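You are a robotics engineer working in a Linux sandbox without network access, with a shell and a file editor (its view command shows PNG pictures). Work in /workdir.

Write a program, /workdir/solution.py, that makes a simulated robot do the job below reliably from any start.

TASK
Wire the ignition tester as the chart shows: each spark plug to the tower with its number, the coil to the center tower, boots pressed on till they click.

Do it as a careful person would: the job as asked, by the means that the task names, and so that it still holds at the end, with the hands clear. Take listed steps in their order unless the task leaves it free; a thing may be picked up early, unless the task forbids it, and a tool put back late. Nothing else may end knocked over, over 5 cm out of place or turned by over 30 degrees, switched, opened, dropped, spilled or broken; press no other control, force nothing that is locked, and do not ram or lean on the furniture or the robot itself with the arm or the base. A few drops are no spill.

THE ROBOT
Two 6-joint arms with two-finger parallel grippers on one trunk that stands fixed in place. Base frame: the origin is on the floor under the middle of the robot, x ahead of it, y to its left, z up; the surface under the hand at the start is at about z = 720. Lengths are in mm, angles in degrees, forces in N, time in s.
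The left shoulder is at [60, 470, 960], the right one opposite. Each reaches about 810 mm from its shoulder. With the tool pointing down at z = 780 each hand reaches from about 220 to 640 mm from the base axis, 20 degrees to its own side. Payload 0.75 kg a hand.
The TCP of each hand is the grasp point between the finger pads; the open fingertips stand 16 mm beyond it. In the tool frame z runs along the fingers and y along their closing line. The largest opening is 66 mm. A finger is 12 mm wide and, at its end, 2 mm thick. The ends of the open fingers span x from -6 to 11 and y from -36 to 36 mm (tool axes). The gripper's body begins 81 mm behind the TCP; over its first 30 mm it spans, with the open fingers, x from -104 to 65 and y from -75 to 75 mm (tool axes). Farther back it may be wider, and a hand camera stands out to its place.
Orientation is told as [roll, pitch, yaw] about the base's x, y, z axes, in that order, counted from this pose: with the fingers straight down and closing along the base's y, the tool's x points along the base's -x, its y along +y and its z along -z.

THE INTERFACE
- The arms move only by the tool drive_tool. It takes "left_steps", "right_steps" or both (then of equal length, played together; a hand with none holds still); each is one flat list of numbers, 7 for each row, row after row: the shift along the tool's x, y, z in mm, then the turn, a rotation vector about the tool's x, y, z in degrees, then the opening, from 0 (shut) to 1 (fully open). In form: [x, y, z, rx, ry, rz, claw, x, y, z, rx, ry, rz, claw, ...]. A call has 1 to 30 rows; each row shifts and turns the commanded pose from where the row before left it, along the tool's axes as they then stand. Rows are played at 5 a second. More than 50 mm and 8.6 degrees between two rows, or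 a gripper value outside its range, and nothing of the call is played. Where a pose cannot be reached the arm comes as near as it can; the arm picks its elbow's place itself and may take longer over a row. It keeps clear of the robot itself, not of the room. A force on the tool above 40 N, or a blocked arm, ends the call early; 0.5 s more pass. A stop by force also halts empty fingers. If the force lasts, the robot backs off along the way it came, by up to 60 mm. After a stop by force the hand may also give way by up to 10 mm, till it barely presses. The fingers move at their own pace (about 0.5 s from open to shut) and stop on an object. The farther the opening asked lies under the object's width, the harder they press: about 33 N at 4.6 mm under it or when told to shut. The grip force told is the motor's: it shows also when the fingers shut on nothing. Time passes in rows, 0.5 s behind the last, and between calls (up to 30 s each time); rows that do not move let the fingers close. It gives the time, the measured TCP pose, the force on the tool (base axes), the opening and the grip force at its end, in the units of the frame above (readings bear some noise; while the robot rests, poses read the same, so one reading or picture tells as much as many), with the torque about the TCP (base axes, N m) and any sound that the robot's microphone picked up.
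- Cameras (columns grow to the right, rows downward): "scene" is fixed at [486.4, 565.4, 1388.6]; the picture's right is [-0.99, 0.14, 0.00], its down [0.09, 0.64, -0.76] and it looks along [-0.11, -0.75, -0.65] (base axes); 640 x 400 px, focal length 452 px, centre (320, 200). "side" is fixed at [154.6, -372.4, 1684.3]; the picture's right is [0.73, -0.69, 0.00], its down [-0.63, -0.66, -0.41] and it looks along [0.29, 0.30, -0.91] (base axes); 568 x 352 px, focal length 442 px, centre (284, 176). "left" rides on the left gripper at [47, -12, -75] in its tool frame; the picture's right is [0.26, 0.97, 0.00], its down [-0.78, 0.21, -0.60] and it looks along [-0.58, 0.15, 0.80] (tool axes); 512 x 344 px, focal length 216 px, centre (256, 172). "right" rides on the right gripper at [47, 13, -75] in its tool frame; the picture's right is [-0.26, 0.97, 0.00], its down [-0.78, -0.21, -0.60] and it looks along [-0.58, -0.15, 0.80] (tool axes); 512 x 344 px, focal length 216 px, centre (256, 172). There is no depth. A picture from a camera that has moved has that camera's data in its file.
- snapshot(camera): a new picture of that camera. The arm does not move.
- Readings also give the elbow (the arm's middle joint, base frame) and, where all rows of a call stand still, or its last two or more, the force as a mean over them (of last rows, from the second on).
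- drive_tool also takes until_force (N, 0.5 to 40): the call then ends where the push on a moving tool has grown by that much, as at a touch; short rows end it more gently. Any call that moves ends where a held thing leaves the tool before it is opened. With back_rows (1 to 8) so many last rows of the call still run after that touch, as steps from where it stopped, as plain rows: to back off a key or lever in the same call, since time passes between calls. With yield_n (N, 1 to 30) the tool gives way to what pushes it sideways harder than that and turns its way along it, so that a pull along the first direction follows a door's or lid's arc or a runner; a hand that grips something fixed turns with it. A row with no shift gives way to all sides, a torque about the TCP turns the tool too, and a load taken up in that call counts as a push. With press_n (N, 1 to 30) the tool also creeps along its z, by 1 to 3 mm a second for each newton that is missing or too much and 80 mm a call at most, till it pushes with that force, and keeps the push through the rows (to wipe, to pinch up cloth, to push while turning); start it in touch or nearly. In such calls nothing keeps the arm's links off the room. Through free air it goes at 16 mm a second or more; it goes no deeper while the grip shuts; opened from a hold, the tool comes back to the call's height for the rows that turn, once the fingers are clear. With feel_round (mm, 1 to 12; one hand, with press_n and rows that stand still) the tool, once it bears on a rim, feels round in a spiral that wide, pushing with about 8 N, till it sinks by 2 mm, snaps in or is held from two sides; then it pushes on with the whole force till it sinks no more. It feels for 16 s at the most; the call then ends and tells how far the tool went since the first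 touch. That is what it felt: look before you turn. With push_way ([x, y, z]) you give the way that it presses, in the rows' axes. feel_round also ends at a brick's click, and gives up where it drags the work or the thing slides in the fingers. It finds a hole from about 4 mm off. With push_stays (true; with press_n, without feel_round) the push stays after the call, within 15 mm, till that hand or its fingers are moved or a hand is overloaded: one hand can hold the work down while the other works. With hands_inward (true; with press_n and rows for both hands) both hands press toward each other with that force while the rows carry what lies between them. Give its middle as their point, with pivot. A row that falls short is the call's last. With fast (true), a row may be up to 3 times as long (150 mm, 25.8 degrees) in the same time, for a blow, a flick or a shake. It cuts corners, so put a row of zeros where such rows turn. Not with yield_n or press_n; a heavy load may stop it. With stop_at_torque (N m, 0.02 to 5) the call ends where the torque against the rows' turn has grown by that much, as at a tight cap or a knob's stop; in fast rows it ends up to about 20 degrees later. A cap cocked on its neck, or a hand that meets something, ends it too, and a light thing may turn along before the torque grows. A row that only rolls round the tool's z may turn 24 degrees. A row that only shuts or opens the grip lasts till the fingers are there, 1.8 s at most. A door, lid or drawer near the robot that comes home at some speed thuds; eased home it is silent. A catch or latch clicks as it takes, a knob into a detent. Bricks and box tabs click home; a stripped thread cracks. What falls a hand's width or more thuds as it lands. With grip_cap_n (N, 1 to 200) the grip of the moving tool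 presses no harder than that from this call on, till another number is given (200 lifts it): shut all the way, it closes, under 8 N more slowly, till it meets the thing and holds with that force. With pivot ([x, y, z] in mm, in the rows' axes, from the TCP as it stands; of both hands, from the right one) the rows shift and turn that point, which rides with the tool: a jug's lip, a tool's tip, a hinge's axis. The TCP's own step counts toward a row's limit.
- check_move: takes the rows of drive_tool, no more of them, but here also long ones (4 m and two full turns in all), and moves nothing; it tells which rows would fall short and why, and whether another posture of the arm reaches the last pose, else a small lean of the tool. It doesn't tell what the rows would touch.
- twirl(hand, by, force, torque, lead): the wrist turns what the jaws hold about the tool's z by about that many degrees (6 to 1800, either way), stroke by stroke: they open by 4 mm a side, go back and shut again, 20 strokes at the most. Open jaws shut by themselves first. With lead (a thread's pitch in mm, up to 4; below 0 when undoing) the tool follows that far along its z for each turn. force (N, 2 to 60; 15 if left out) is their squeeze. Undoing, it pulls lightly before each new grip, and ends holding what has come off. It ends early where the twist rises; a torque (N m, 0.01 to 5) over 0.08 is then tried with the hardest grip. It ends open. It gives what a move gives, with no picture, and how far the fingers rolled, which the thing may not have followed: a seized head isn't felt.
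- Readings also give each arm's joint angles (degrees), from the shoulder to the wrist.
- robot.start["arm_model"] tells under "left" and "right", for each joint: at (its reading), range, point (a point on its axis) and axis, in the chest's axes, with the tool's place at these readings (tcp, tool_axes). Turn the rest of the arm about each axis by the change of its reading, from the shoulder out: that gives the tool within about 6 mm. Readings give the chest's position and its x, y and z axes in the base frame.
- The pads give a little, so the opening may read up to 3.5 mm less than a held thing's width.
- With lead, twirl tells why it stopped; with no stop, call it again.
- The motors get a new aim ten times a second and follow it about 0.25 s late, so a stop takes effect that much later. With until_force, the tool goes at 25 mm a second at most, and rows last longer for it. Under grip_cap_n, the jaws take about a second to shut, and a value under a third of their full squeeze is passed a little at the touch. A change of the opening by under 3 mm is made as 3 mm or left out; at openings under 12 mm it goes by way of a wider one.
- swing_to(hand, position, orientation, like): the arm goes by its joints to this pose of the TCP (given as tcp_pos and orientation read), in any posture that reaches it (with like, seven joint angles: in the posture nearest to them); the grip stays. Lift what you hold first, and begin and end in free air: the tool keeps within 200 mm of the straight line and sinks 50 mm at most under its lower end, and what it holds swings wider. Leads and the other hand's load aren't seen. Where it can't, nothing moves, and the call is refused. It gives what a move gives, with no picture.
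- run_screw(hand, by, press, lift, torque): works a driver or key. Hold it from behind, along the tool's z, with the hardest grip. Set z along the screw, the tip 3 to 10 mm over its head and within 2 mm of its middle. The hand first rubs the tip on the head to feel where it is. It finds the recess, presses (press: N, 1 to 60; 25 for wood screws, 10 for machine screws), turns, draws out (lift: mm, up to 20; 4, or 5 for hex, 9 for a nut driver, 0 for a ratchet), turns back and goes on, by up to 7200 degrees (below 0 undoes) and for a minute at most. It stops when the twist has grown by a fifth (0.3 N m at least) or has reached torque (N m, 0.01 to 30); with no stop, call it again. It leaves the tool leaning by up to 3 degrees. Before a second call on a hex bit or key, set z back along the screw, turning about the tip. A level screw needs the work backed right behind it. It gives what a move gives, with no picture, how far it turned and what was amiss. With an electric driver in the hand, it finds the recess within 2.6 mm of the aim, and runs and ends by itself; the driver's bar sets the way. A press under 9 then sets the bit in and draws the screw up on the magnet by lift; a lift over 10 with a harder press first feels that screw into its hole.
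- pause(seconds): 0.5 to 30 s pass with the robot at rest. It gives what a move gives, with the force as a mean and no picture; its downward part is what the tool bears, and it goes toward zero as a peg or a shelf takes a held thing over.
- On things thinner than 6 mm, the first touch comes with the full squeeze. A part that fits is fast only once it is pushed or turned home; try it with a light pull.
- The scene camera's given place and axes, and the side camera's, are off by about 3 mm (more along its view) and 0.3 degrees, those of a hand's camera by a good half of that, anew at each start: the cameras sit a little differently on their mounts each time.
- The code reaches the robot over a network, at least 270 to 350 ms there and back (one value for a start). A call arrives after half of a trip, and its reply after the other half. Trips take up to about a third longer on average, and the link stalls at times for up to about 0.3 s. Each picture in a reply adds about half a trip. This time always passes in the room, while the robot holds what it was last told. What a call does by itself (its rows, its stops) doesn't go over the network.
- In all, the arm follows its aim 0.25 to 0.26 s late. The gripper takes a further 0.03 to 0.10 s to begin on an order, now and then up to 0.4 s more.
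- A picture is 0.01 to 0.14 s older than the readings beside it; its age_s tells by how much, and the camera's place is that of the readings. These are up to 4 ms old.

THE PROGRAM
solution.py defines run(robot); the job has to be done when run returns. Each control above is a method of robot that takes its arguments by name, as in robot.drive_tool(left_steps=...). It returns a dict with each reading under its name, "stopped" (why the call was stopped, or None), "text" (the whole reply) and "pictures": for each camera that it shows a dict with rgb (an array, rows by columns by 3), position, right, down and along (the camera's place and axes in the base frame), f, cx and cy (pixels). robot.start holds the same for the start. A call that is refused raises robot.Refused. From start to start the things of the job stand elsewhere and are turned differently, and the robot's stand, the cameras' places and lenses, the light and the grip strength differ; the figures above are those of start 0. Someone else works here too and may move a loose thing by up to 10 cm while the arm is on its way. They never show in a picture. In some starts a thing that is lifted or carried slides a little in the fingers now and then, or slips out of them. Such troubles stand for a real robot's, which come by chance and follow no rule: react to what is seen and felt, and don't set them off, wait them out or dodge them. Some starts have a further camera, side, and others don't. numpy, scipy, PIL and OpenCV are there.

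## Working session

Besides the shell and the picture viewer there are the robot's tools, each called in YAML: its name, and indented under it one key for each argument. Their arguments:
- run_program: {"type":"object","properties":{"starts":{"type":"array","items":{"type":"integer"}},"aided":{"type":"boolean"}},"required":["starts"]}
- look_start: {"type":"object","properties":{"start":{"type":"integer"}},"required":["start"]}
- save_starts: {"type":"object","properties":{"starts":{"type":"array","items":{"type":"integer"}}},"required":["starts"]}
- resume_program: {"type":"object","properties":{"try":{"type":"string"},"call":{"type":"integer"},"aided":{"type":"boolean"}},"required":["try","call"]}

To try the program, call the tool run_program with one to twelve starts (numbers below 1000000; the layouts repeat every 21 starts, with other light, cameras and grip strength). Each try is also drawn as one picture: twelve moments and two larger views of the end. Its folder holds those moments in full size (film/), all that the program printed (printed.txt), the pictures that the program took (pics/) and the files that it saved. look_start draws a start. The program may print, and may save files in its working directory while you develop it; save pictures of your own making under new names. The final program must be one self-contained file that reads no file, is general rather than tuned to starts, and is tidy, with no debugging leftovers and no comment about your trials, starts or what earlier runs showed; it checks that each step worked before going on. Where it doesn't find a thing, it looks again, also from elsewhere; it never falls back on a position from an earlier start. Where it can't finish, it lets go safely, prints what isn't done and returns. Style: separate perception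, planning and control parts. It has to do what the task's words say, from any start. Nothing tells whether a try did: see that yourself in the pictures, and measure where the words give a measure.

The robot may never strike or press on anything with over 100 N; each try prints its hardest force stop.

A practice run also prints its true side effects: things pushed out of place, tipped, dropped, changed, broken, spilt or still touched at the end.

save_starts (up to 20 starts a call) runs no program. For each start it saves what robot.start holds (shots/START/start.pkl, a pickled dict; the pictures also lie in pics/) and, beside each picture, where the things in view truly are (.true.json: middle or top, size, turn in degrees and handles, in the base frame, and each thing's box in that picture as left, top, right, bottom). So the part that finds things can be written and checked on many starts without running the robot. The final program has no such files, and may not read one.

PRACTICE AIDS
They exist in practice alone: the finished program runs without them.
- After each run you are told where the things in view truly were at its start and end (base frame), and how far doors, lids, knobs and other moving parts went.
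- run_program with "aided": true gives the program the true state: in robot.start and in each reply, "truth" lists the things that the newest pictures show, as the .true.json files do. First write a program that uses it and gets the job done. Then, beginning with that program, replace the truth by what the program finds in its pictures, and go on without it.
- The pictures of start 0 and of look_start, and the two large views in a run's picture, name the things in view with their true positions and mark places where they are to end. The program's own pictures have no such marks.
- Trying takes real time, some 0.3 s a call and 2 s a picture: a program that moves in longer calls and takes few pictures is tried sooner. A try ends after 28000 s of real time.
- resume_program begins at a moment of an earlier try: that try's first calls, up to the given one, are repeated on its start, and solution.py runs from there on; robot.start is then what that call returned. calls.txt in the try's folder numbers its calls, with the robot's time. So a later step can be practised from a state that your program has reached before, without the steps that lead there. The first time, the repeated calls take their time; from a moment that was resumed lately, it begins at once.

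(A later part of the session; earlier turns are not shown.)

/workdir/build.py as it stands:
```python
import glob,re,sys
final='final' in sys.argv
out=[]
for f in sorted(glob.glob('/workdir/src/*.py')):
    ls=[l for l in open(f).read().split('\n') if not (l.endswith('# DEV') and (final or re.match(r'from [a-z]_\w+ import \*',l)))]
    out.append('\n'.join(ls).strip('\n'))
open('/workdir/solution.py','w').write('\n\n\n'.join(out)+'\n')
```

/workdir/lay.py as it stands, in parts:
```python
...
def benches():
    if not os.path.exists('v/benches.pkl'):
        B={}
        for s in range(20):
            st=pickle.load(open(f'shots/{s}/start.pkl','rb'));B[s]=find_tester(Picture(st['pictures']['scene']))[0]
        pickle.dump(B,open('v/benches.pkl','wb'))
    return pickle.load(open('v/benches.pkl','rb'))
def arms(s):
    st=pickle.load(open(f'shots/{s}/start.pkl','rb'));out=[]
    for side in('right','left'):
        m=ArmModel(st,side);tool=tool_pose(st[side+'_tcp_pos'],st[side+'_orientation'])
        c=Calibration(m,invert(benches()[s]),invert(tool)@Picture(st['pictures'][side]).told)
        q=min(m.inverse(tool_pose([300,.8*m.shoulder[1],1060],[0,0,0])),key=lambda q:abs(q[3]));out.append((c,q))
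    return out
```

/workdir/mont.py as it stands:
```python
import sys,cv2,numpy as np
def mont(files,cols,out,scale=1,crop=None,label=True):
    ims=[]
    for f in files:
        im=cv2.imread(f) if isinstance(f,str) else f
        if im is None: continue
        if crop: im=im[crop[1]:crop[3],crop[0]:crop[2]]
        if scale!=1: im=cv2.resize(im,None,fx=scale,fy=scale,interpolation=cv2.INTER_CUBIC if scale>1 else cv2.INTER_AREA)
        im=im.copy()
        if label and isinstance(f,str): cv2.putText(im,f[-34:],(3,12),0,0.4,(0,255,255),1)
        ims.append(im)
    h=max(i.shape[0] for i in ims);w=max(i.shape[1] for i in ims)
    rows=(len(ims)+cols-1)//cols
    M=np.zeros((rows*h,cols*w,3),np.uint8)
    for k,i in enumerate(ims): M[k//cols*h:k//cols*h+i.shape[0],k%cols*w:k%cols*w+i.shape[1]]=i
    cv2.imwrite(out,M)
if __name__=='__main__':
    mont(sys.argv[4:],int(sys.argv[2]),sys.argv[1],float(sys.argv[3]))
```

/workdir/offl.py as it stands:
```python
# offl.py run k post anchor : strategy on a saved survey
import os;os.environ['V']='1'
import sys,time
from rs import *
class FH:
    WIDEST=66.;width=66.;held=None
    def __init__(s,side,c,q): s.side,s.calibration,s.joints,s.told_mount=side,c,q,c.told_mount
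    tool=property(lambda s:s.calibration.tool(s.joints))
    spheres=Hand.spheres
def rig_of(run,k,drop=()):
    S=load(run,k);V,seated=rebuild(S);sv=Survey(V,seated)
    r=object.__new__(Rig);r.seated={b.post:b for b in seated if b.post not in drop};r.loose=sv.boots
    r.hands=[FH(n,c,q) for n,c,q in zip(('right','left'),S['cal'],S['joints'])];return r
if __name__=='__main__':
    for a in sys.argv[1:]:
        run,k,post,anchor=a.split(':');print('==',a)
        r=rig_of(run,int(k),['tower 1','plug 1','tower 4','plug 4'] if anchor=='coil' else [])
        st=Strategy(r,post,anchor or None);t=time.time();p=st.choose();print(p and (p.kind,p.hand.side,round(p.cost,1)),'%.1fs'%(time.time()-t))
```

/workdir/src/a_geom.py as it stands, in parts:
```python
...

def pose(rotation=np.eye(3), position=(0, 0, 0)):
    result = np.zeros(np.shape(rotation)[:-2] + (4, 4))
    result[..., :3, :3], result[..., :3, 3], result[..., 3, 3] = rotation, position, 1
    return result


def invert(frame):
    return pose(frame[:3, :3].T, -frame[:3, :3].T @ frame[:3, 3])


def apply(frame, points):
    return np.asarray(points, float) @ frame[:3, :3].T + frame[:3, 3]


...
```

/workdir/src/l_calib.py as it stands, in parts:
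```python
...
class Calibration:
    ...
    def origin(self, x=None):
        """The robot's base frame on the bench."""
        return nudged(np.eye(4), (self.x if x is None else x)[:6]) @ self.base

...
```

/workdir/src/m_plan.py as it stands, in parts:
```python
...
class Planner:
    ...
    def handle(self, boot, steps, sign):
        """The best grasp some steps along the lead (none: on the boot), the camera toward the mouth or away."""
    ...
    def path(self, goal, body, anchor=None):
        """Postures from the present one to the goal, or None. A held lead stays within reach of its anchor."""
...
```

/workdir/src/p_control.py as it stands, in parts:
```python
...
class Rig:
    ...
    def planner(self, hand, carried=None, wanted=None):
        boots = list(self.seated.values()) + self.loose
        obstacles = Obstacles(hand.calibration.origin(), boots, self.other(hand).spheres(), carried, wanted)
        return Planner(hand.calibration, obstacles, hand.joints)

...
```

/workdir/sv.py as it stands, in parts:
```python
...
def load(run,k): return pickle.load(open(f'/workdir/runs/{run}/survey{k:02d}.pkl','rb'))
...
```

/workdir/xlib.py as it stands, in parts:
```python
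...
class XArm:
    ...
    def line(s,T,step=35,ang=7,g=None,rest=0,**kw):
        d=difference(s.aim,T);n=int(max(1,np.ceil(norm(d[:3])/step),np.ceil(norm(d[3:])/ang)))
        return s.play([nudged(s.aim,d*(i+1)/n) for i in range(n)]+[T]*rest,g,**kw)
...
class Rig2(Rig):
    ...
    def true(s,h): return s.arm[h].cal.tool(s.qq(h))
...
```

```bash
cd /workdir && cat src/r_handle.py src/l_calib.py lay.py lg.sh
```

```text
from q_press import *  # DEV


class Handling:
    """Carries out what a strategy has chosen."""

    def __init__(self, rig, strategy):
        self.rig, self.strategy = rig, strategy

    def carry_out(self, plan):
        hand = plan.hand
        self.take(hand, plan.boot, plan.grasp)
        if not hand.glide(shifted(hand.tool, EZ * 45)) and not hand.fell_short and abs(hand.force[2]) > 15:
            raise Setback("the lead does not come up")
        if hand.width < plan.grasp.thickness - 4:
            raise Setback("the lead slipped out of the fingers")
        if plan.kind == "halt":
            self.lay_down(hand, plan.landing)
            self.strategy.detours += 1
        else:
            self.seat(self.hand_over(hand) if plan.kind == "both hands" else hand)

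    def take(self, hand, boot, grasp, sure=False):
        """Close the fingers on a boot or its cable. Unless its place is sure, a boot must be seen there."""
        sure = sure or self.strategy.missed(hand, grasp) > 0
        self.strategy.misses.append((hand, grasp.point))
        hand.grip(grasp.opening)
        if not self.rig.travel(hand, grasp.posture, wanted=boot):
            raise Setback("the way to the boot is blocked")
        if grasp.thickness > 2 * CABLE_RADIUS:
            grasp = self.look_closer(hand, boot, grasp, sure)
        for back in (18, 7, 0, 0):
            step = difference(hand.tool, shifted(grasp.tool, -grasp.side * back))
            if (back or norm(step[:3]) > 1.2) and not hand.step(step):
                raise Setback("the fingers met something")
            note("  down", difference(hand.tool, grasp.tool), hand.force)  # DEV
        hand.grip(0)
        note("width", hand.width)  # DEV
        if not grasp.thickness - 4 < hand.width < grasp.thickness + 1.5:
            raise Setback(f"the fingers closed to {hand.width:.0f} mm")
        hand.boot, hand.grasp = boot, grasp
        if grasp.sign > 0 and grasp.from_mouth < 2 * BOOT_LENGTH:
            hand.held = nominal_hold(grasp.lean, grasp.beyond, grasp.from_mouth)

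    def look_closer(self, hand, boot, grasp, sure):
        """The grasp, corrected by a picture from near."""
        picture = hand.look()
        spread = np.array([4, 4, 2, 2, 6] if boot.lying else [4, 4, 4, 6, 6])
        frame, quality = fit_boot(picture, invert(hand.tool) @ boot_frame(boot.mouth, boot.way), spread, hand.width)
        frame = hand.tool @ frame
        note("closer", quality, frame[:3, 3] - boot.mouth, angle_between(-frame[:3, 2], boot.way))  # DEV
        if quality < (0.5 if sure else 0.42) or angle_between(-frame[:3, 2], boot.way) > 25:
            if sure:
                return grasp
            raise Setback("the boot is not where it was")
        boot.place(frame[:3, 3], -frame[:3, 2])
        better = self.rig.planner(hand, wanted=boot).grasp_tool(
            boot.mouth - GRIP_FROM_MOUTH * boot.way, grasp.sign * boot.way, grasp.side, grasp.lean, grasp.skew,
            grasp.opening, grasp.thickness)
        if better is None:
            raise Setback("the boot lies too deep for the fingers")
        better.sign = grasp.sign
        return better

    def hand_over(self, giver):
        """Hold the boot out by its cable, and return the hand that has taken it."""
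        rig, boot, taker = self.rig, giver.boot, self.rig.other(giver)
        seen = measure_hold(giver)
        for _ in range(3):
            meeting = self.strategy.meeting(giver, giver.held, boot)
            if meeting is None or not rig.travel(giver, meeting.posture):
                break
            seen |= measure_hold(giver)
            boot.hang(giver.tool @ giver.held)
            planner = rig.planner(taker, wanted=boot).beside(arm_spheres(giver.calibration, giver.joints, giver.width))
            found = planner.transfer(boot, self.strategy.seatings[taker])
            note("meeting", meeting.cost, boot.middle, boot.way * 10, found and found.cost)  # DEV
            if seen and found and found.cost < meeting.cost + 5:
                self.take(taker, boot, found.grasp, sure=True)
                self.let_go(giver, [-50 * giver.tool[:3, 2]])
                rig.park(giver)
                return taker
        raise Setback("the boot cannot be passed to the other hand")

    def seat(self, hand):
        """Carry the held boot to the post, press it on and let go."""
        rig, post, boot = self.rig, self.strategy.post, hand.boot
        for attempt in range(3):
            before = hand.held
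            seating = rig.planner(hand, carried=boot).seating(hand.held, post)
            if seating is None or not rig.travel(hand, seating.posture):
                raise Setback(f"the way to {post} is blocked")
            note("seating", seating.heading, seating.cost, hand.joints)  # DEV
            if not measure_hold(hand):
                if attempt:
                    raise Setback("the boot is not seen in the fingers")
            elif norm(before[:3, 3] - hand.held[:3, 3]) < 7 and angle_between(before[:3, 2], hand.held[:3, 2]) < 6:
                break
        press = Press(hand, post, seating.heading)
        try:
            press.run()
        finally:
            if press.clicked or press.entered:
                rig.record(boot, post, press.clicked)
                self.let_go(hand, [-45 * hand.tool[:3, 2], -60 * bearing(seating.heading)])

    def let_go(self, hand, away):
        """Open the fingers and draw them off."""
        hand.boot = hand.grasp = hand.held = None
        if not hand.grip(max(hand.width + 11, 22)) or hand.width < 20:
            hand.grip(hand.opening)
        for shift in away:
            if not hand.glide(shifted(hand.tool, shift)):
                break

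    def lay_down(self, hand, landing):
        above = hand.calibration.posture(shifted(landing.tool, EZ * 40), landing.posture)
        if not self.rig.travel(hand, landing.posture if above is None else above):
            raise Setback("the way to a free place is blocked")
        hand.glide(landing.tool)
        self.let_go(hand, [-30 * hand.tool[:3, 2] + 30 * EZ])

    def recover(self):
        """Empty the hands. A lead goes back to where it was taken, or to another free place."""
        for hand in sorted(self.rig.hands, key=lambda hand: hand.boot is not None):
            if hand.boot is not None and hand.width > 4 and hand.tool[2, 3] > 45 and not self.is_on_post(hand):
                planner, others = self.rig.planner(hand, hand.boot), [b for b in self.rig.loose if b is not hand.boot]
                back = planner.stance(shifted(hand.grasp.tool, 8 * EZ), Body.bare(hand.grasp.opening), 1.0)
                landings = [back] * bool(back and hand.grasp.point[2] < 50 and hand.grasp.point[0] < -85)
                for landing in (landings + planner.landings(hand.grasp, hand.boot, others))[:3]:
                    with contextlib.suppress(Setback):
                        self.lay_down(hand, landing)
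                        break
            if hand.opening < hand.WIDEST and not hand.is_parked:
                self.let_go(hand, [-30 * hand.tool[:3, 2] + 15 * EZ])
            self.rig.park(hand)

    @staticmethod
    def is_on_post(hand):
        return hand.held is not None and any(
            norm(apply(hand.tool, hand.held[:3, 3]) - tip + EZ * 14) < 13 for tip in POST_TIPS.values())
from k_arm import *  # DEV
from c_models import *  # DEV
from d_vision import *  # DEV


class Calibration:
    """Where a hand truly is on the bench, learnt by a Kalman filter from its camera's views of the tester.

    The unknowns are the arm's place, each joint's offset, sag and gain, and the camera's seat.
    """

    SPREAD = np.r_[4, 4, 3, 0.3, 0.3, 0.6, 1.2, 1.0, 1.0, 3.0, 2.5, 3.0, 0.02, 0.2, 0.2, 0.4, 0.4, 0.02,
                   [0.004] * 6, 1.2, 1.2, 1.2, 0.15, 0.15, 0.15]
    SCATTER = np.array([0.4, 0.4, 0.4, 0.15, 0.15, 0.15])
    MIDDLE = np.array([30.0, 30, 90, 0, 50, 50])

    def __init__(self, model, base, mount):
        self.model, self.base, self.told_mount = model, base, mount
        self.x, self.covariance = np.zeros(len(self.SPREAD)), np.diag(self.SPREAD ** 2)
        self.views = 0

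    def offsets(self, joints, x):
        return x[6:12] + x[12:18] * self.model.gravity_share(joints) + x[18:24] * (joints - self.MIDDLE)

    def origin(self, x=None):
        """The robot's base frame on the bench."""
        return nudged(np.eye(4), (self.x if x is None else x)[:6]) @ self.base

    def mount(self, x=None):
        return nudged(self.told_mount, (self.x if x is None else x)[24:])

    def tool(self, joints, x=None):
        x = self.x if x is None else x
        return self.origin(x) @ self.model.forward(joints + self.offsets(joints, x))

    def skeleton(self, joints):
        """The tool's pose and the places of shoulder, elbow and wrist."""
        tool, points, _ = self.model.chain(joints + self.offsets(joints, self.x))
        return self.origin() @ tool, apply(self.origin(), points[..., 1:4, :])

    def postures(self, tool, margin=3.0):
        """The joint readings at which the tool truly has this pose."""
        found = [q - self.offsets(q, self.x) for q in self.model.inverse(invert(self.origin()) @ tool, -8)]
        return [q for q in found if self.model.room(q) >= margin]

    def posture(self, tool, like, margin=3.0):
        return min(self.postures(tool, margin), key=lambda q: np.abs(q - like).max(), default=None)

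    def observe(self, picture, joints, parts, blinds):
        """Place the picture's camera on the bench, and learn from it if the tester is seen well."""
        tool, mount = self.tool(joints), self.mount()
        moved = lambda x: self.tool(joints, x) @ self.mount(x) @ invert(mount)
        slopes = np.stack([difference(tool, moved(self.x + step)) / step.sum()
                           for step in np.diag(self.SPREAD * 0.01)], 1)
        prior = slopes @ self.covariance @ slopes.T + np.diag(self.SCATTER ** 2)
        root = np.linalg.cholesky(prior)
        fit = Fit(picture, parts, lambda x: nudged(tool, root @ x) @ mount, 6,
                  [part.placed(invert(mount)) for part in blinds])
        picture.camera, picture.fit = tool @ mount, fit
        surprise = fit.x @ fit.x
        fits = fit.quality > 0.42 and surprise < 40 or self.views >= 6 and fit.quality > 0.25 and surprise < 12
        picture.placed = fits and fit.count >= (25 if self.views >= 3 else 120)
        if picture.placed:
            gain = self.covariance @ slopes.T @ np.linalg.inv(prior)
            posterior = root @ np.linalg.inv(np.eye(6) + fit.information) @ root.T
            self.x = self.x + gain @ root @ fit.x
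            self.covariance += np.diag((0.01 * self.SPREAD) ** 2) - gain @ (prior - posterior) @ gain.T
            self.views += 1
            picture.camera = fit.camera
        return picture.placed
# nominal calibrations of all saved layouts
import pickle,os
from solution import *
np.set_printoptions(precision=1,suppress=True,linewidth=200)
def benches():
    if not os.path.exists('v/benches.pkl'):
        B={}
        for s in range(20):
            st=pickle.load(open(f'shots/{s}/start.pkl','rb'));B[s]=find_tester(Picture(st['pictures']['scene']))[0]
        pickle.dump(B,open('v/benches.pkl','wb'))
    return pickle.load(open('v/benches.pkl','rb'))
def arms(s):
    st=pickle.load(open(f'shots/{s}/start.pkl','rb'));out=[]
    for side in('right','left'):
        m=ArmModel(st,side);tool=tool_pose(st[side+'_tcp_pos'],st[side+'_orientation'])
        c=Calibration(m,invert(benches()[s]),invert(tool)@Picture(st['pictures'][side]).told)
        q=min(m.inverse(tool_pose([300,.8*m.shoulder[1],1060],[0,0,0])),key=lambda q:abs(q[3]));out.append((c,q))
    return out
#!/bin/bash
# lg.sh run from to : compact log
awk -v a=$2 -v b=$3 '$1>=a && $1<=b' runs/$1/log.txt | grep -v "${4:-XXXX}" | sed 's/  */ /g' | cut -c1-${5:-200}
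```

```bash
cd /workdir && export OMP_NUM_THREADS=1 OPENBLAS_NUM_THREADS=1 && python build.py && cat > t30.py <<'EOF'
from offl import *
np.set_printoptions(precision=1,suppress=True,linewidth=200)
r=rig_of('015_start15',10,['tower 1','plug 1','tower 4','plug 4'])
b=r.seated['coil'].mate
print(b.middle,b.way,b.path[:12])
for h in r.hands:
    print(h.side,apply(h.calibration.origin(),h.model.shoulder))
    p=r.planner(h,wanted=b)
    for st in (0,3,4,5,6,10):
        for sg in (1,-1):
            g=p.handle(b,st,sg)
            print(st,sg,g and (round(g.cost,1),g.lean,g.point,g.posture))
EOF
ls runs | tail -12; python t30.py 2>&1 | tail -50
```

```text
012_start14
012_start18
012_start3
012_start4
013_start3
014_start3
015_start0
015_start1
015_start13
015_start15
015_start2
015_start8
[-81.2 318.6   9. ] [-0.9  0.5  0. ] [[-58.5 305.8   9.3]
 [-51.4 302.2   8.9]
 [-44.3 298.6   8.4]
 [-37.4 294.7   7.2]
 [-30.8 290.5   5.4]
 [-23.9 287.    3.5]
 [-16.7 283.4   3.4]
 [ -9.6 279.8   3.3]
 [ -2.4 276.2   3.1]
 [  4.7 272.6   3. ]
 [ 12.  269.4   3.5]
 [ 18.5 264.9   5. ]]
Traceback (most recent call last):
  File "/workdir/t30.py", line 7, in <module>
    print(h.side,apply(h.calibration.origin(),h.model.shoulder))
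                                              ^^^^^^^
AttributeError: 'FH' object has no attribute 'model'
```

```bash
cd /workdir && export OMP_NUM_THREADS=1 OPENBLAS_NUM_THREADS=1 && sed -i 's/h.model.shoulder/h.calibration.model.shoulder/' t30.py && python t30.py 2>&1 | tail -28; python - <<'EOF'
from lay import *
for s in range(20):
    print(s,*[apply(c.origin(),c.model.shoulder).round() for c,q in arms(s)])
EOF
```

```text
 [ 12.  269.4   3.5]
 [ 18.5 264.9   5. ]]
right [-480.4 -370.4  243.2]
0 1 None
0 -1 None
3 1 None
3 -1 None
4 1 None
4 -1 None
5 1 None
5 -1 None
6 1 None
6 -1 None
10 1 None
10 -1 None
left [-568.4  565.3  241.8]
0 1 None
0 -1 None
3 1 None
3 -1 None
4 1 None
4 -1 None
5 1 None
5 -1 None
6 1 None
6 -1 None
10 1 None
10 -1 None
0 [-453. -422.  241.] [-472.  517.  239.]
1 [-444. -436.  241.] [-521.  501.  238.]
2 [-433. -407.  240.] [-510.  530.  237.]
3 [-465. -445.  236.] [-448.  495.  237.]
4 [-442. -446.  240.] [-501.  492.  245.]
5 [-477. -416.  240.] [-467.  524.  238.]
6 [-403. -427.  240.] [-512.  506.  242.]
7 [-475. -455.  248.] [-428.  484.  244.]
8 [-519. -461.  234.] [-411.  473.  235.]
9 [-475. -450.  241.] [-477.  490.  244.]
10 [-437. -412.  244.] [-527.  524.  241.]
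11 [-495. -434.  240.] [-442.  504.  242.]
12 [-437. -415.  243.] [-547.  519.  242.]
13 [-431. -445.  239.] [-507.  492.  237.]
14 [-432. -410.  240.] [-513.  526.  241.]
15 [-486. -372.  238.] [-572.  564.  242.]
16 [-502. -334.  239.] [-525.  606.  237.]
17 [-460. -423.  242.] [-470.  517.  241.]
18 [-431. -412.  238.] [-525.  523.  236.]
19 [-435. -429.  241.] [-530.  507.  238.]
```

```bash
cd /workdir && export OMP_NUM_THREADS=1 OPENBLAS_NUM_THREADS=1 && ls shots/15 shots/15/pics; python - <<'EOF'
import json,glob
from lay import *
B=benches()
for s in range(20):
    f=glob.glob(f'shots/{s}/pics/*scene*.true.json')[0]
    d=json.load(open(f))
    th=d if isinstance(d,list) else d.get('things',d)
    if s==0: print(str(d)[:900])
EOF
```

```text
shots/15:
pics
start.pkl

shots/15/pics:
000_left.json
000_left.png
000_left.true.json
000_right.json
000_right.png
000_right.true.json
000_scene.json
000_scene.png
000_scene.true.json
000_side.json
000_side.png
000_side.true.json
{'time_s': 0.0, 'things': [{'name': 'plug lead', 'centre': [402.0, -151.0, 729.0], 'corners': [[342.0, -340.0, 728.0], [342.0, -340.0, 728.0], [499.0, 21.0, 734.0], [499.0, 21.0, 734.0]], 'top_z': 735.0, 'box': [274, 162, 329, 281]}, {'name': 'lead boot', 'centre': [514.0, 40.0, 735.0], 'size': [18.0, 18.0, 52.0], 'yaw': 138.0, 'tilt': 91, 'foot_top_z': [722.0, 748.0], 'box': [271, 279, 276, 289]}, {'name': 'lead boot', 'centre': [337.0, -363.0, 729.0], 'size': [18.0, 18.0, 52.0], 'yaw': -12.0, 'tilt': 90, 'foot_top_z': [716.0, 741.0], 'box': [324, 149, 331, 165]}, {'name': 'plug lead', 'centre': [382.0, -42.0, 725.0], 'corners': [[343.0, 154.0, 729.0], [394.0, -240.0, 729.0], [394.0, -240.0, 729.0], [343.0, 154.0, 729.0]], 'top_z': 730.0, 'box': [310, 189, 373, 334]}, {'name': 'lead boot', 'centre':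 [338.0, 177.0, 729.0], 'size': [18.0, 18.0, 52.0], 'yaw': 13.0, 'tilt': 90, 'foot_top_z'
```

```bash
cd /workdir && export OMP_NUM_THREADS=1 OPENBLAS_NUM_THREADS=1 && python - <<'EOF'
import json,glob
from lay import *
B=benches()
for s in range(20):
    f=glob.glob(f'shots/{s}/pics/*scene*.true.json')[0]
    d=json.load(open(f))['things']
    T=invert(B[s])
    o=[]
    for t in d:
        if t['name'] in('plug lead','lead boot'):continue
        o.append((t['name'],apply(T,np.array(t['centre'])).round().astype(int).tolist(),[int(v) for v in t.get('size',[])]))
    bl=[apply(T,np.array(t['centre'])).round().astype(int).tolist() for t in d if t['name']=='lead boot']
    print(s,o,max(bl,key=lambda b:b[1]))
EOF
```

```text
0 [('coil lead', [14, 214, 97], []), ('green-banded pushrod', [-16, -488, 91], [8, 8, 169])] [-110, 243, 10]
1 [('coil lead', [7, 212, 94], []), ('green-banded pushrod', [-21, -489, 89], [8, 8, 169])] [-117, 242, 7]
2 [('coil lead', [14, 209, 93], []), ('green-banded pushrod', [-16, -493, 88], [8, 8, 169])] [-110, 237, 6]
3 [('coil lead', [11, 215, 92], []), ('green-banded pushrod', [-20, -487, 85], [8, 8, 169])] [-114, 245, 6]
4 [('coil lead', [5, 215, 98], []), ('green-banded pushrod', [-22, -487, 88], [8, 8, 169])] [-119, 245, 12]
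5 [('coil lead', [6, 209, 93], []), ('green-banded pushrod', [-24, -494, 88], [8, 8, 169])] [-118, 238, 6]
6 [('coil lead', [9, 215, 97], []), ('green-banded pushrod', [-17, -488, 89], [8, 8, 169])] [-77, 307, 12]
7 [('coil lead', [15, 211, 100], []), ('dented float', [-30, 445, 13], [42, 41, 21])] [-108, 239, 13]
8 [('coil lead', [7, 215, 91], []), ('dented float', [-40, 449, 5], [42, 41, 21])] [-117, 243, 4]
9 [('coil lead', [10, 216, 97], [])] [-114, 246, 11]
10 [('coil lead', [10, 217, 97], []), ('green-banded pushrod', [-19, -485, 92], [8, 8, 169])] [-115, 246, 10]
11 [('coil lead', [10, 217, 97], [])] [-113, 246, 10]
12 [('coil lead', [7, 211, 97], []), ('dented float', [-39, 445, 10], [42, 41, 21])] [-117, 240, 10]
13 [('coil lead', [14, 216, 96], []), ('green-banded pushrod', [-15, -487, 90], [8, 8, 169])] [-110, 245, 8]
14 [('coil lead', [11, 212, 96], []), ('green-banded pushrod', [-18, -489, 88], [8, 8, 169])] [-200, 244, 9]
15 [('coil lead', [6, 219, 96], []), ('dented float', [-40, 453, 11], [42, 41, 21])] [-119, 248, 9]
16 [('coil lead', [11, 215, 92], [])] [-112, 245, 5]
17 [('coil lead', [5, 216, 96], []), ('wiring chart', [185, -124, 133], [420, 193, 265])] [-119, 245, 9]
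18 [('coil lead', [11, 209, 93], [])] [-112, 239, 6]
19 [('coil lead', [11, 211, 95], []), ('green-banded pushrod', [-20, -491, 90], [8, 8, 169])] [-112, 242, 8]
```

View /workdir/shots/15/pics/000_scene.png

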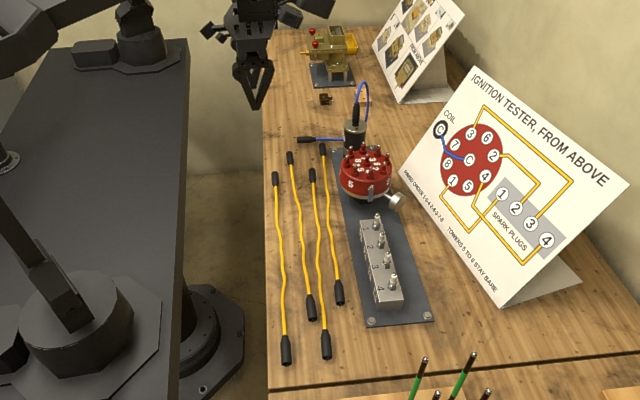

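```bash
cd /workdir && export OMP_NUM_THREADS=1 OPENBLAS_NUM_THREADS=1 && cat > t31.py <<'EOF'
from lay import *
import cv2
B=benches();ims=[]
for s in range(20):
    st=pickle.load(open(f'shots/{s}/start.pkl','rb'));p=st['pictures']['scene']
    X,Y=np.meshgrid(np.arange(300,-300,-2.),np.arange(800,100,-2.),indexing='ij')
    P=apply(B[s],np.stack([X,Y,0*X],-1).reshape(-1,3))-p['position']
    z=P@p['along'];u=p['cx']+p['f']*(P@p['right'])/z;v=p['cy']+p['f']*(P@p['down'])/z
    im=cv2.remap(np.asarray(p['rgb'],np.uint8),u.reshape(X.shape).astype('f'),v.reshape(X.shape).astype('f'),cv2.INTER_LINEAR)
    for y in(335,500):cv2.line(im,(int((800-y)/2),0),(int((800-y)/2),300),(0,255,255),1)
    cv2.line(im,(0,220),(350,220),(0,255,255),1)
    cv2.putText(im,str(s),(5,20),0,.7,(255,255,255),2);ims.append(im)
cv2.imwrite('v/m.png',np.vstack([np.hstack(ims[k:k+5]) for k in range(0,20,5)])[...,::-1])
EOF
python t31.py
```

```text
(no output)
```

View /workdir/v/m.png

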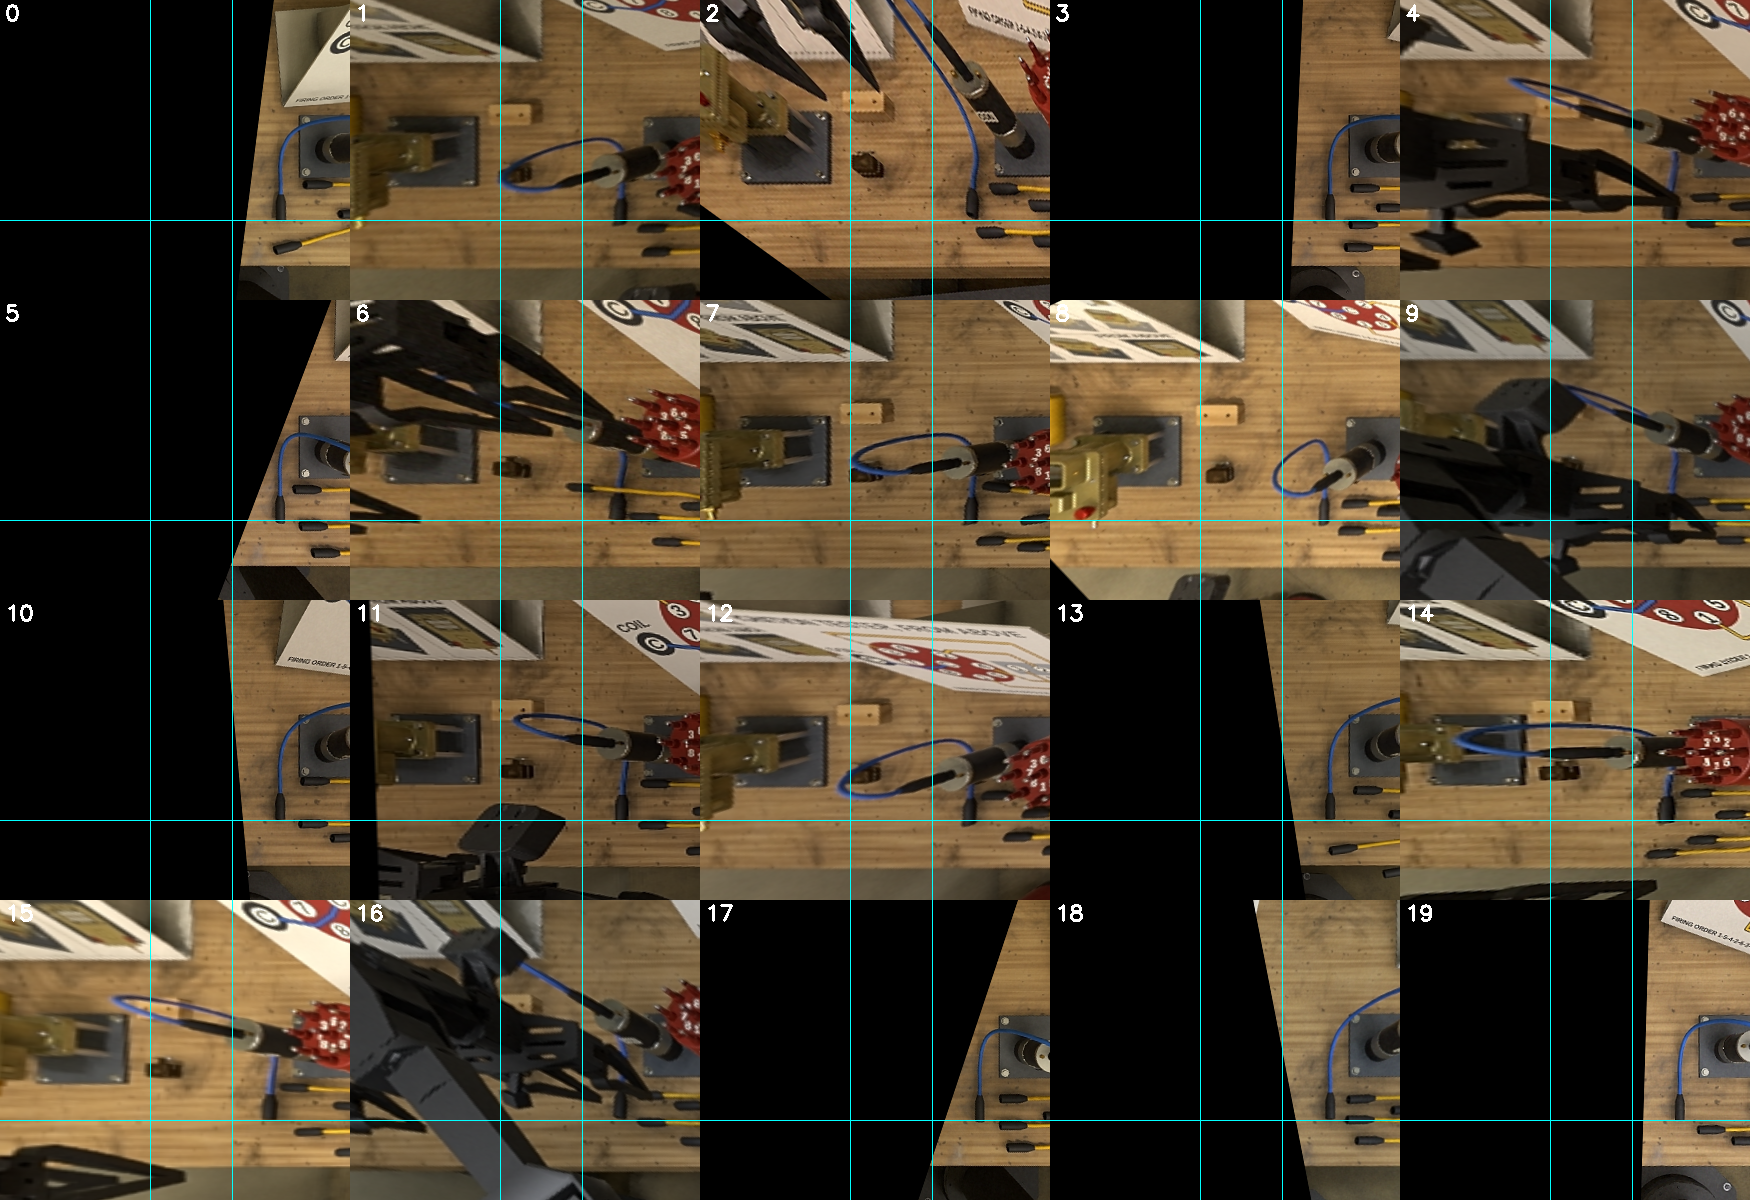

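```bash
cd /workdir && grep -n "plan\|width\|SETBACK" runs/015_start15/log.txt | sed 's/  */ /g' | cut -c1-170 | tail -32; cat pk.py; sed -n '/^def fit_boot/,/^class View/p' src/e_survey.py
```

```text
42:49 width 16.2
91:119 plan tower 3 right [-34. 97. 44.] 4.2 [-34.1 94.3 49.5]
99:139 width 16.2
149:205 plan plug 2 right [-130. -361. 9.] 4.44 [-129.7 -354.9 9. ]
157:225 width 16.2
203:288 plan tower 2 right [-82. 114. 25.] 7.59 [-80.5 110.3 29.3]
211:306 width 16.7
258:366 plan plug 4 right [-149. -286. 9.] 4.99 [-149.3 -280. 9. ]
266:385 width 16.2
312:450 plan tower 4 right [-116. -98. 25.] 4.2 [-115.6 -97.7 30.8]
320:467 width 17.3
365:524 plan plug 1 right [-199. -366. 9.] 6.36 [-198.6 -360.4 9. ]
373:542 width 16.2
419:604 SETBACK tower 1 the boot for it is not found
456:652 plan tower 1 right [-187. 73. 26.] 3.44 [-185.3 71.1 31.3]
464:672 width 16.5
509:734 SETBACK center tower the boot for it is out of reach
544:786 plan center tower left [-82. 319. 9.] 26.05 [-134.2 -71.3 9. ] [ 50.6 231.6 69.1]
550:809 width 5.1
579:851 plan center tower left [-188. 174. 9.] 51.11 [-174.2 101. 9. ] [-182.4 174.7 9. ]
587:876 width 17.0
617:908 plan center tower left [-168. 97. 9.] 37.53 [-163.2 192. 9. ] [-162.3 99.9 9. ]
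625:936 width 16.2
628:949 SETBACK center tower the way to a free place is blocked
656:999 plan center tower left [-83. 184. 9.] 30.38 [-173.2 140.5 9. ] [-60.9 249.6 4. ]
662:1022 width 6.2
688:1056 plan center tower right [-112. 116. 9.] 12.02 [-149.6 -36.2 9. ] [-112.8 121.9 9. ]
696:1081 width 17.0
722:1118 plan center tower left [-95. 208. 9.] 28.53 [-147.7 137.7 9. ] [-93.2 213.4 9. ]
730:1140 width 17.0
757:1175 plan center tower left [-90. 88. 31.] 17.29 [-165.7 -32.2 9. ] [ 7.2 218.1 48.1]
763:1200 width 4.3
import sys,glob,re
from mont import mont
def pics_at(run,times):
    out=[]
    calls=[l.split() for l in open(f'/workdir/runs/{run}/calls.txt')]
    sn=[(int(c[0]),float(c[1])) for c in calls if c[3]=='snapshot']
    fs=sorted(glob.glob(f'/workdir/runs/{run}/pics/*.png'));fs=[f for f in fs if not f.split('/')[-1].startswith('000')]
    fs.sort(key=lambda f:int(f.split('/')[-1].split('_')[0]))
    assert len(fs)==len(sn),(len(fs),len(sn))
    for t in times:
        k=min(range(len(sn)),key=lambda k:abs(sn[k][1]-t-0.6));out.append(fs[k])
    return out
if __name__=='__main__':
    fs=[]
    for a in sys.argv[3:]:
        run,ts=a.split(':');fs+=pics_at(run,[float(t) for t in ts.split(',')])
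    print(fs);mont(fs,int(sys.argv[1]),'v/m.png',float(sys.argv[2]))
def fit_boot(picture, guess, spread, opening):
    """A boot's frame in the tool frame from a hand's picture, and the quality of the fit.

    The spread gives the doubt of the guess: along the boot, along the closing line, across both,
    and its turns about the last two.
    """
    way, middle = -guess[:3, 2], pose(position=EZ * BOOT_LENGTH / 2)
    axes = np.stack([way, unit(np.cross(np.cross(way, EY), way)), unit(np.cross(way, EY))], 1)

    def frame(x):
        step = x * spread
        return nudged(guess @ middle, np.r_[axes @ step[:3], axes[:, 1:] @ step[3:]]) @ invert(middle)

    blinds = [part.placed(invert(picture.mount)) for part in finger_parts(opening)]
    fit = Fit(picture, boot_parts(), lambda x: invert(frame(x)) @ picture.mount, 5, blinds)
    return frame(fit.x), fit.quality if fit.count >= 20 else 0.0


def search_boot(picture, guess, spread, opening, turns):
    """As fit_boot, for a held boot that may have turned between the pads; a turned guess must fit clearly better."""
    frame, quality = fit_boot(picture, guess, spread, opening)
    pivot = pose(position=apply(guess, EZ * apply(invert(guess), 8 * EZ)[2]))
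    bar = quality + 0.15
    for vector in turns if bar < 1 else ():
        found = fit_boot(picture, pivot @ pose(turn(vector)) @ invert(pivot) @ guess, spread, opening)
        if found[1] > bar:
            (frame, quality), bar = found, found[1]
    return frame, quality


class View:
```

```bash
cd /workdir && grep -n "hold" runs/015_start2/log.txt | sed 's/  */ /g' | cut -c1-100 | head -4; grep "boot . *b \|boot [0-9]* *b " runs/015_start15/log.txt | sed 's/  */ /g' | cut -c1-110 | head -12; python pk.py 2 1.5 015_start2:56,62
```

```text
49:62 hold [25.7 0.3 22.7] 59.84 0.97
53:65 hold [25.4 0.2 22.8] 59.3 0.97
105:143 hold [25.1 1.8 15.7] 68.95 0.93
146:203 hold [21.7 0.1 23.5] 57.03 0.92
29 boot 1 b [-115. 245. 9.] [-10. 0.2 0. ] 0.98 mate 0 11.64 0.8
119 boot 3 b [-83. 319. 9.] [-8.7 4.9 -0. ] 0.96 mate 0 10.95 0.79
205 boot 3 b [-83. 319. 9.] [-8.8 4.8 0. ] 0.97 mate 0 11.17 0.79
288 boot 6 b [-81. 318. 9.] [-8.8 4.7 0. ] 0.93 mate 0 11.19 0.76
366 boot 6 b [-83. 319. 9.] [-8.7 4.9 -0. ] 0.97 mate 0 11.63 0.77
450 boot 6 b [-83. 319. 9.] [-8.8 4.8 -0. ] 0.96 mate 0 11.04 0.77
524 boot 7 b [-83. 319. 9.] [-8.8 4.7 0. ] 0.95 mate 0 11.14 0.75
604 boot 9 b [-81. 318. 10.] [-8.9 4. 2.2] 0.78 mate 0 9.04 0.73
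652 boot 8 b [-84. 319. 9.] [-8.7 4.9 0. ] 0.93 mate 0 11.34 0.8
734 boot 9 b [-81. 318. 9.] [-8.8 4.8 0. ] 0.96 mate 0 12.04 0.72
786 boot 9 b [-82. 319. 9.] [-8.8 4.7 0. ] 0.97 mate 0 11.5 0.81
851 boot 9 b [-188. 174. 9.] [-10. -0.5 -0. ] 0.98 mate 0 10.53 0.91
['/workdir/runs/015_start2/pics/039_right.png', '/workdir/runs/015_start2/pics/039_right.png']
```

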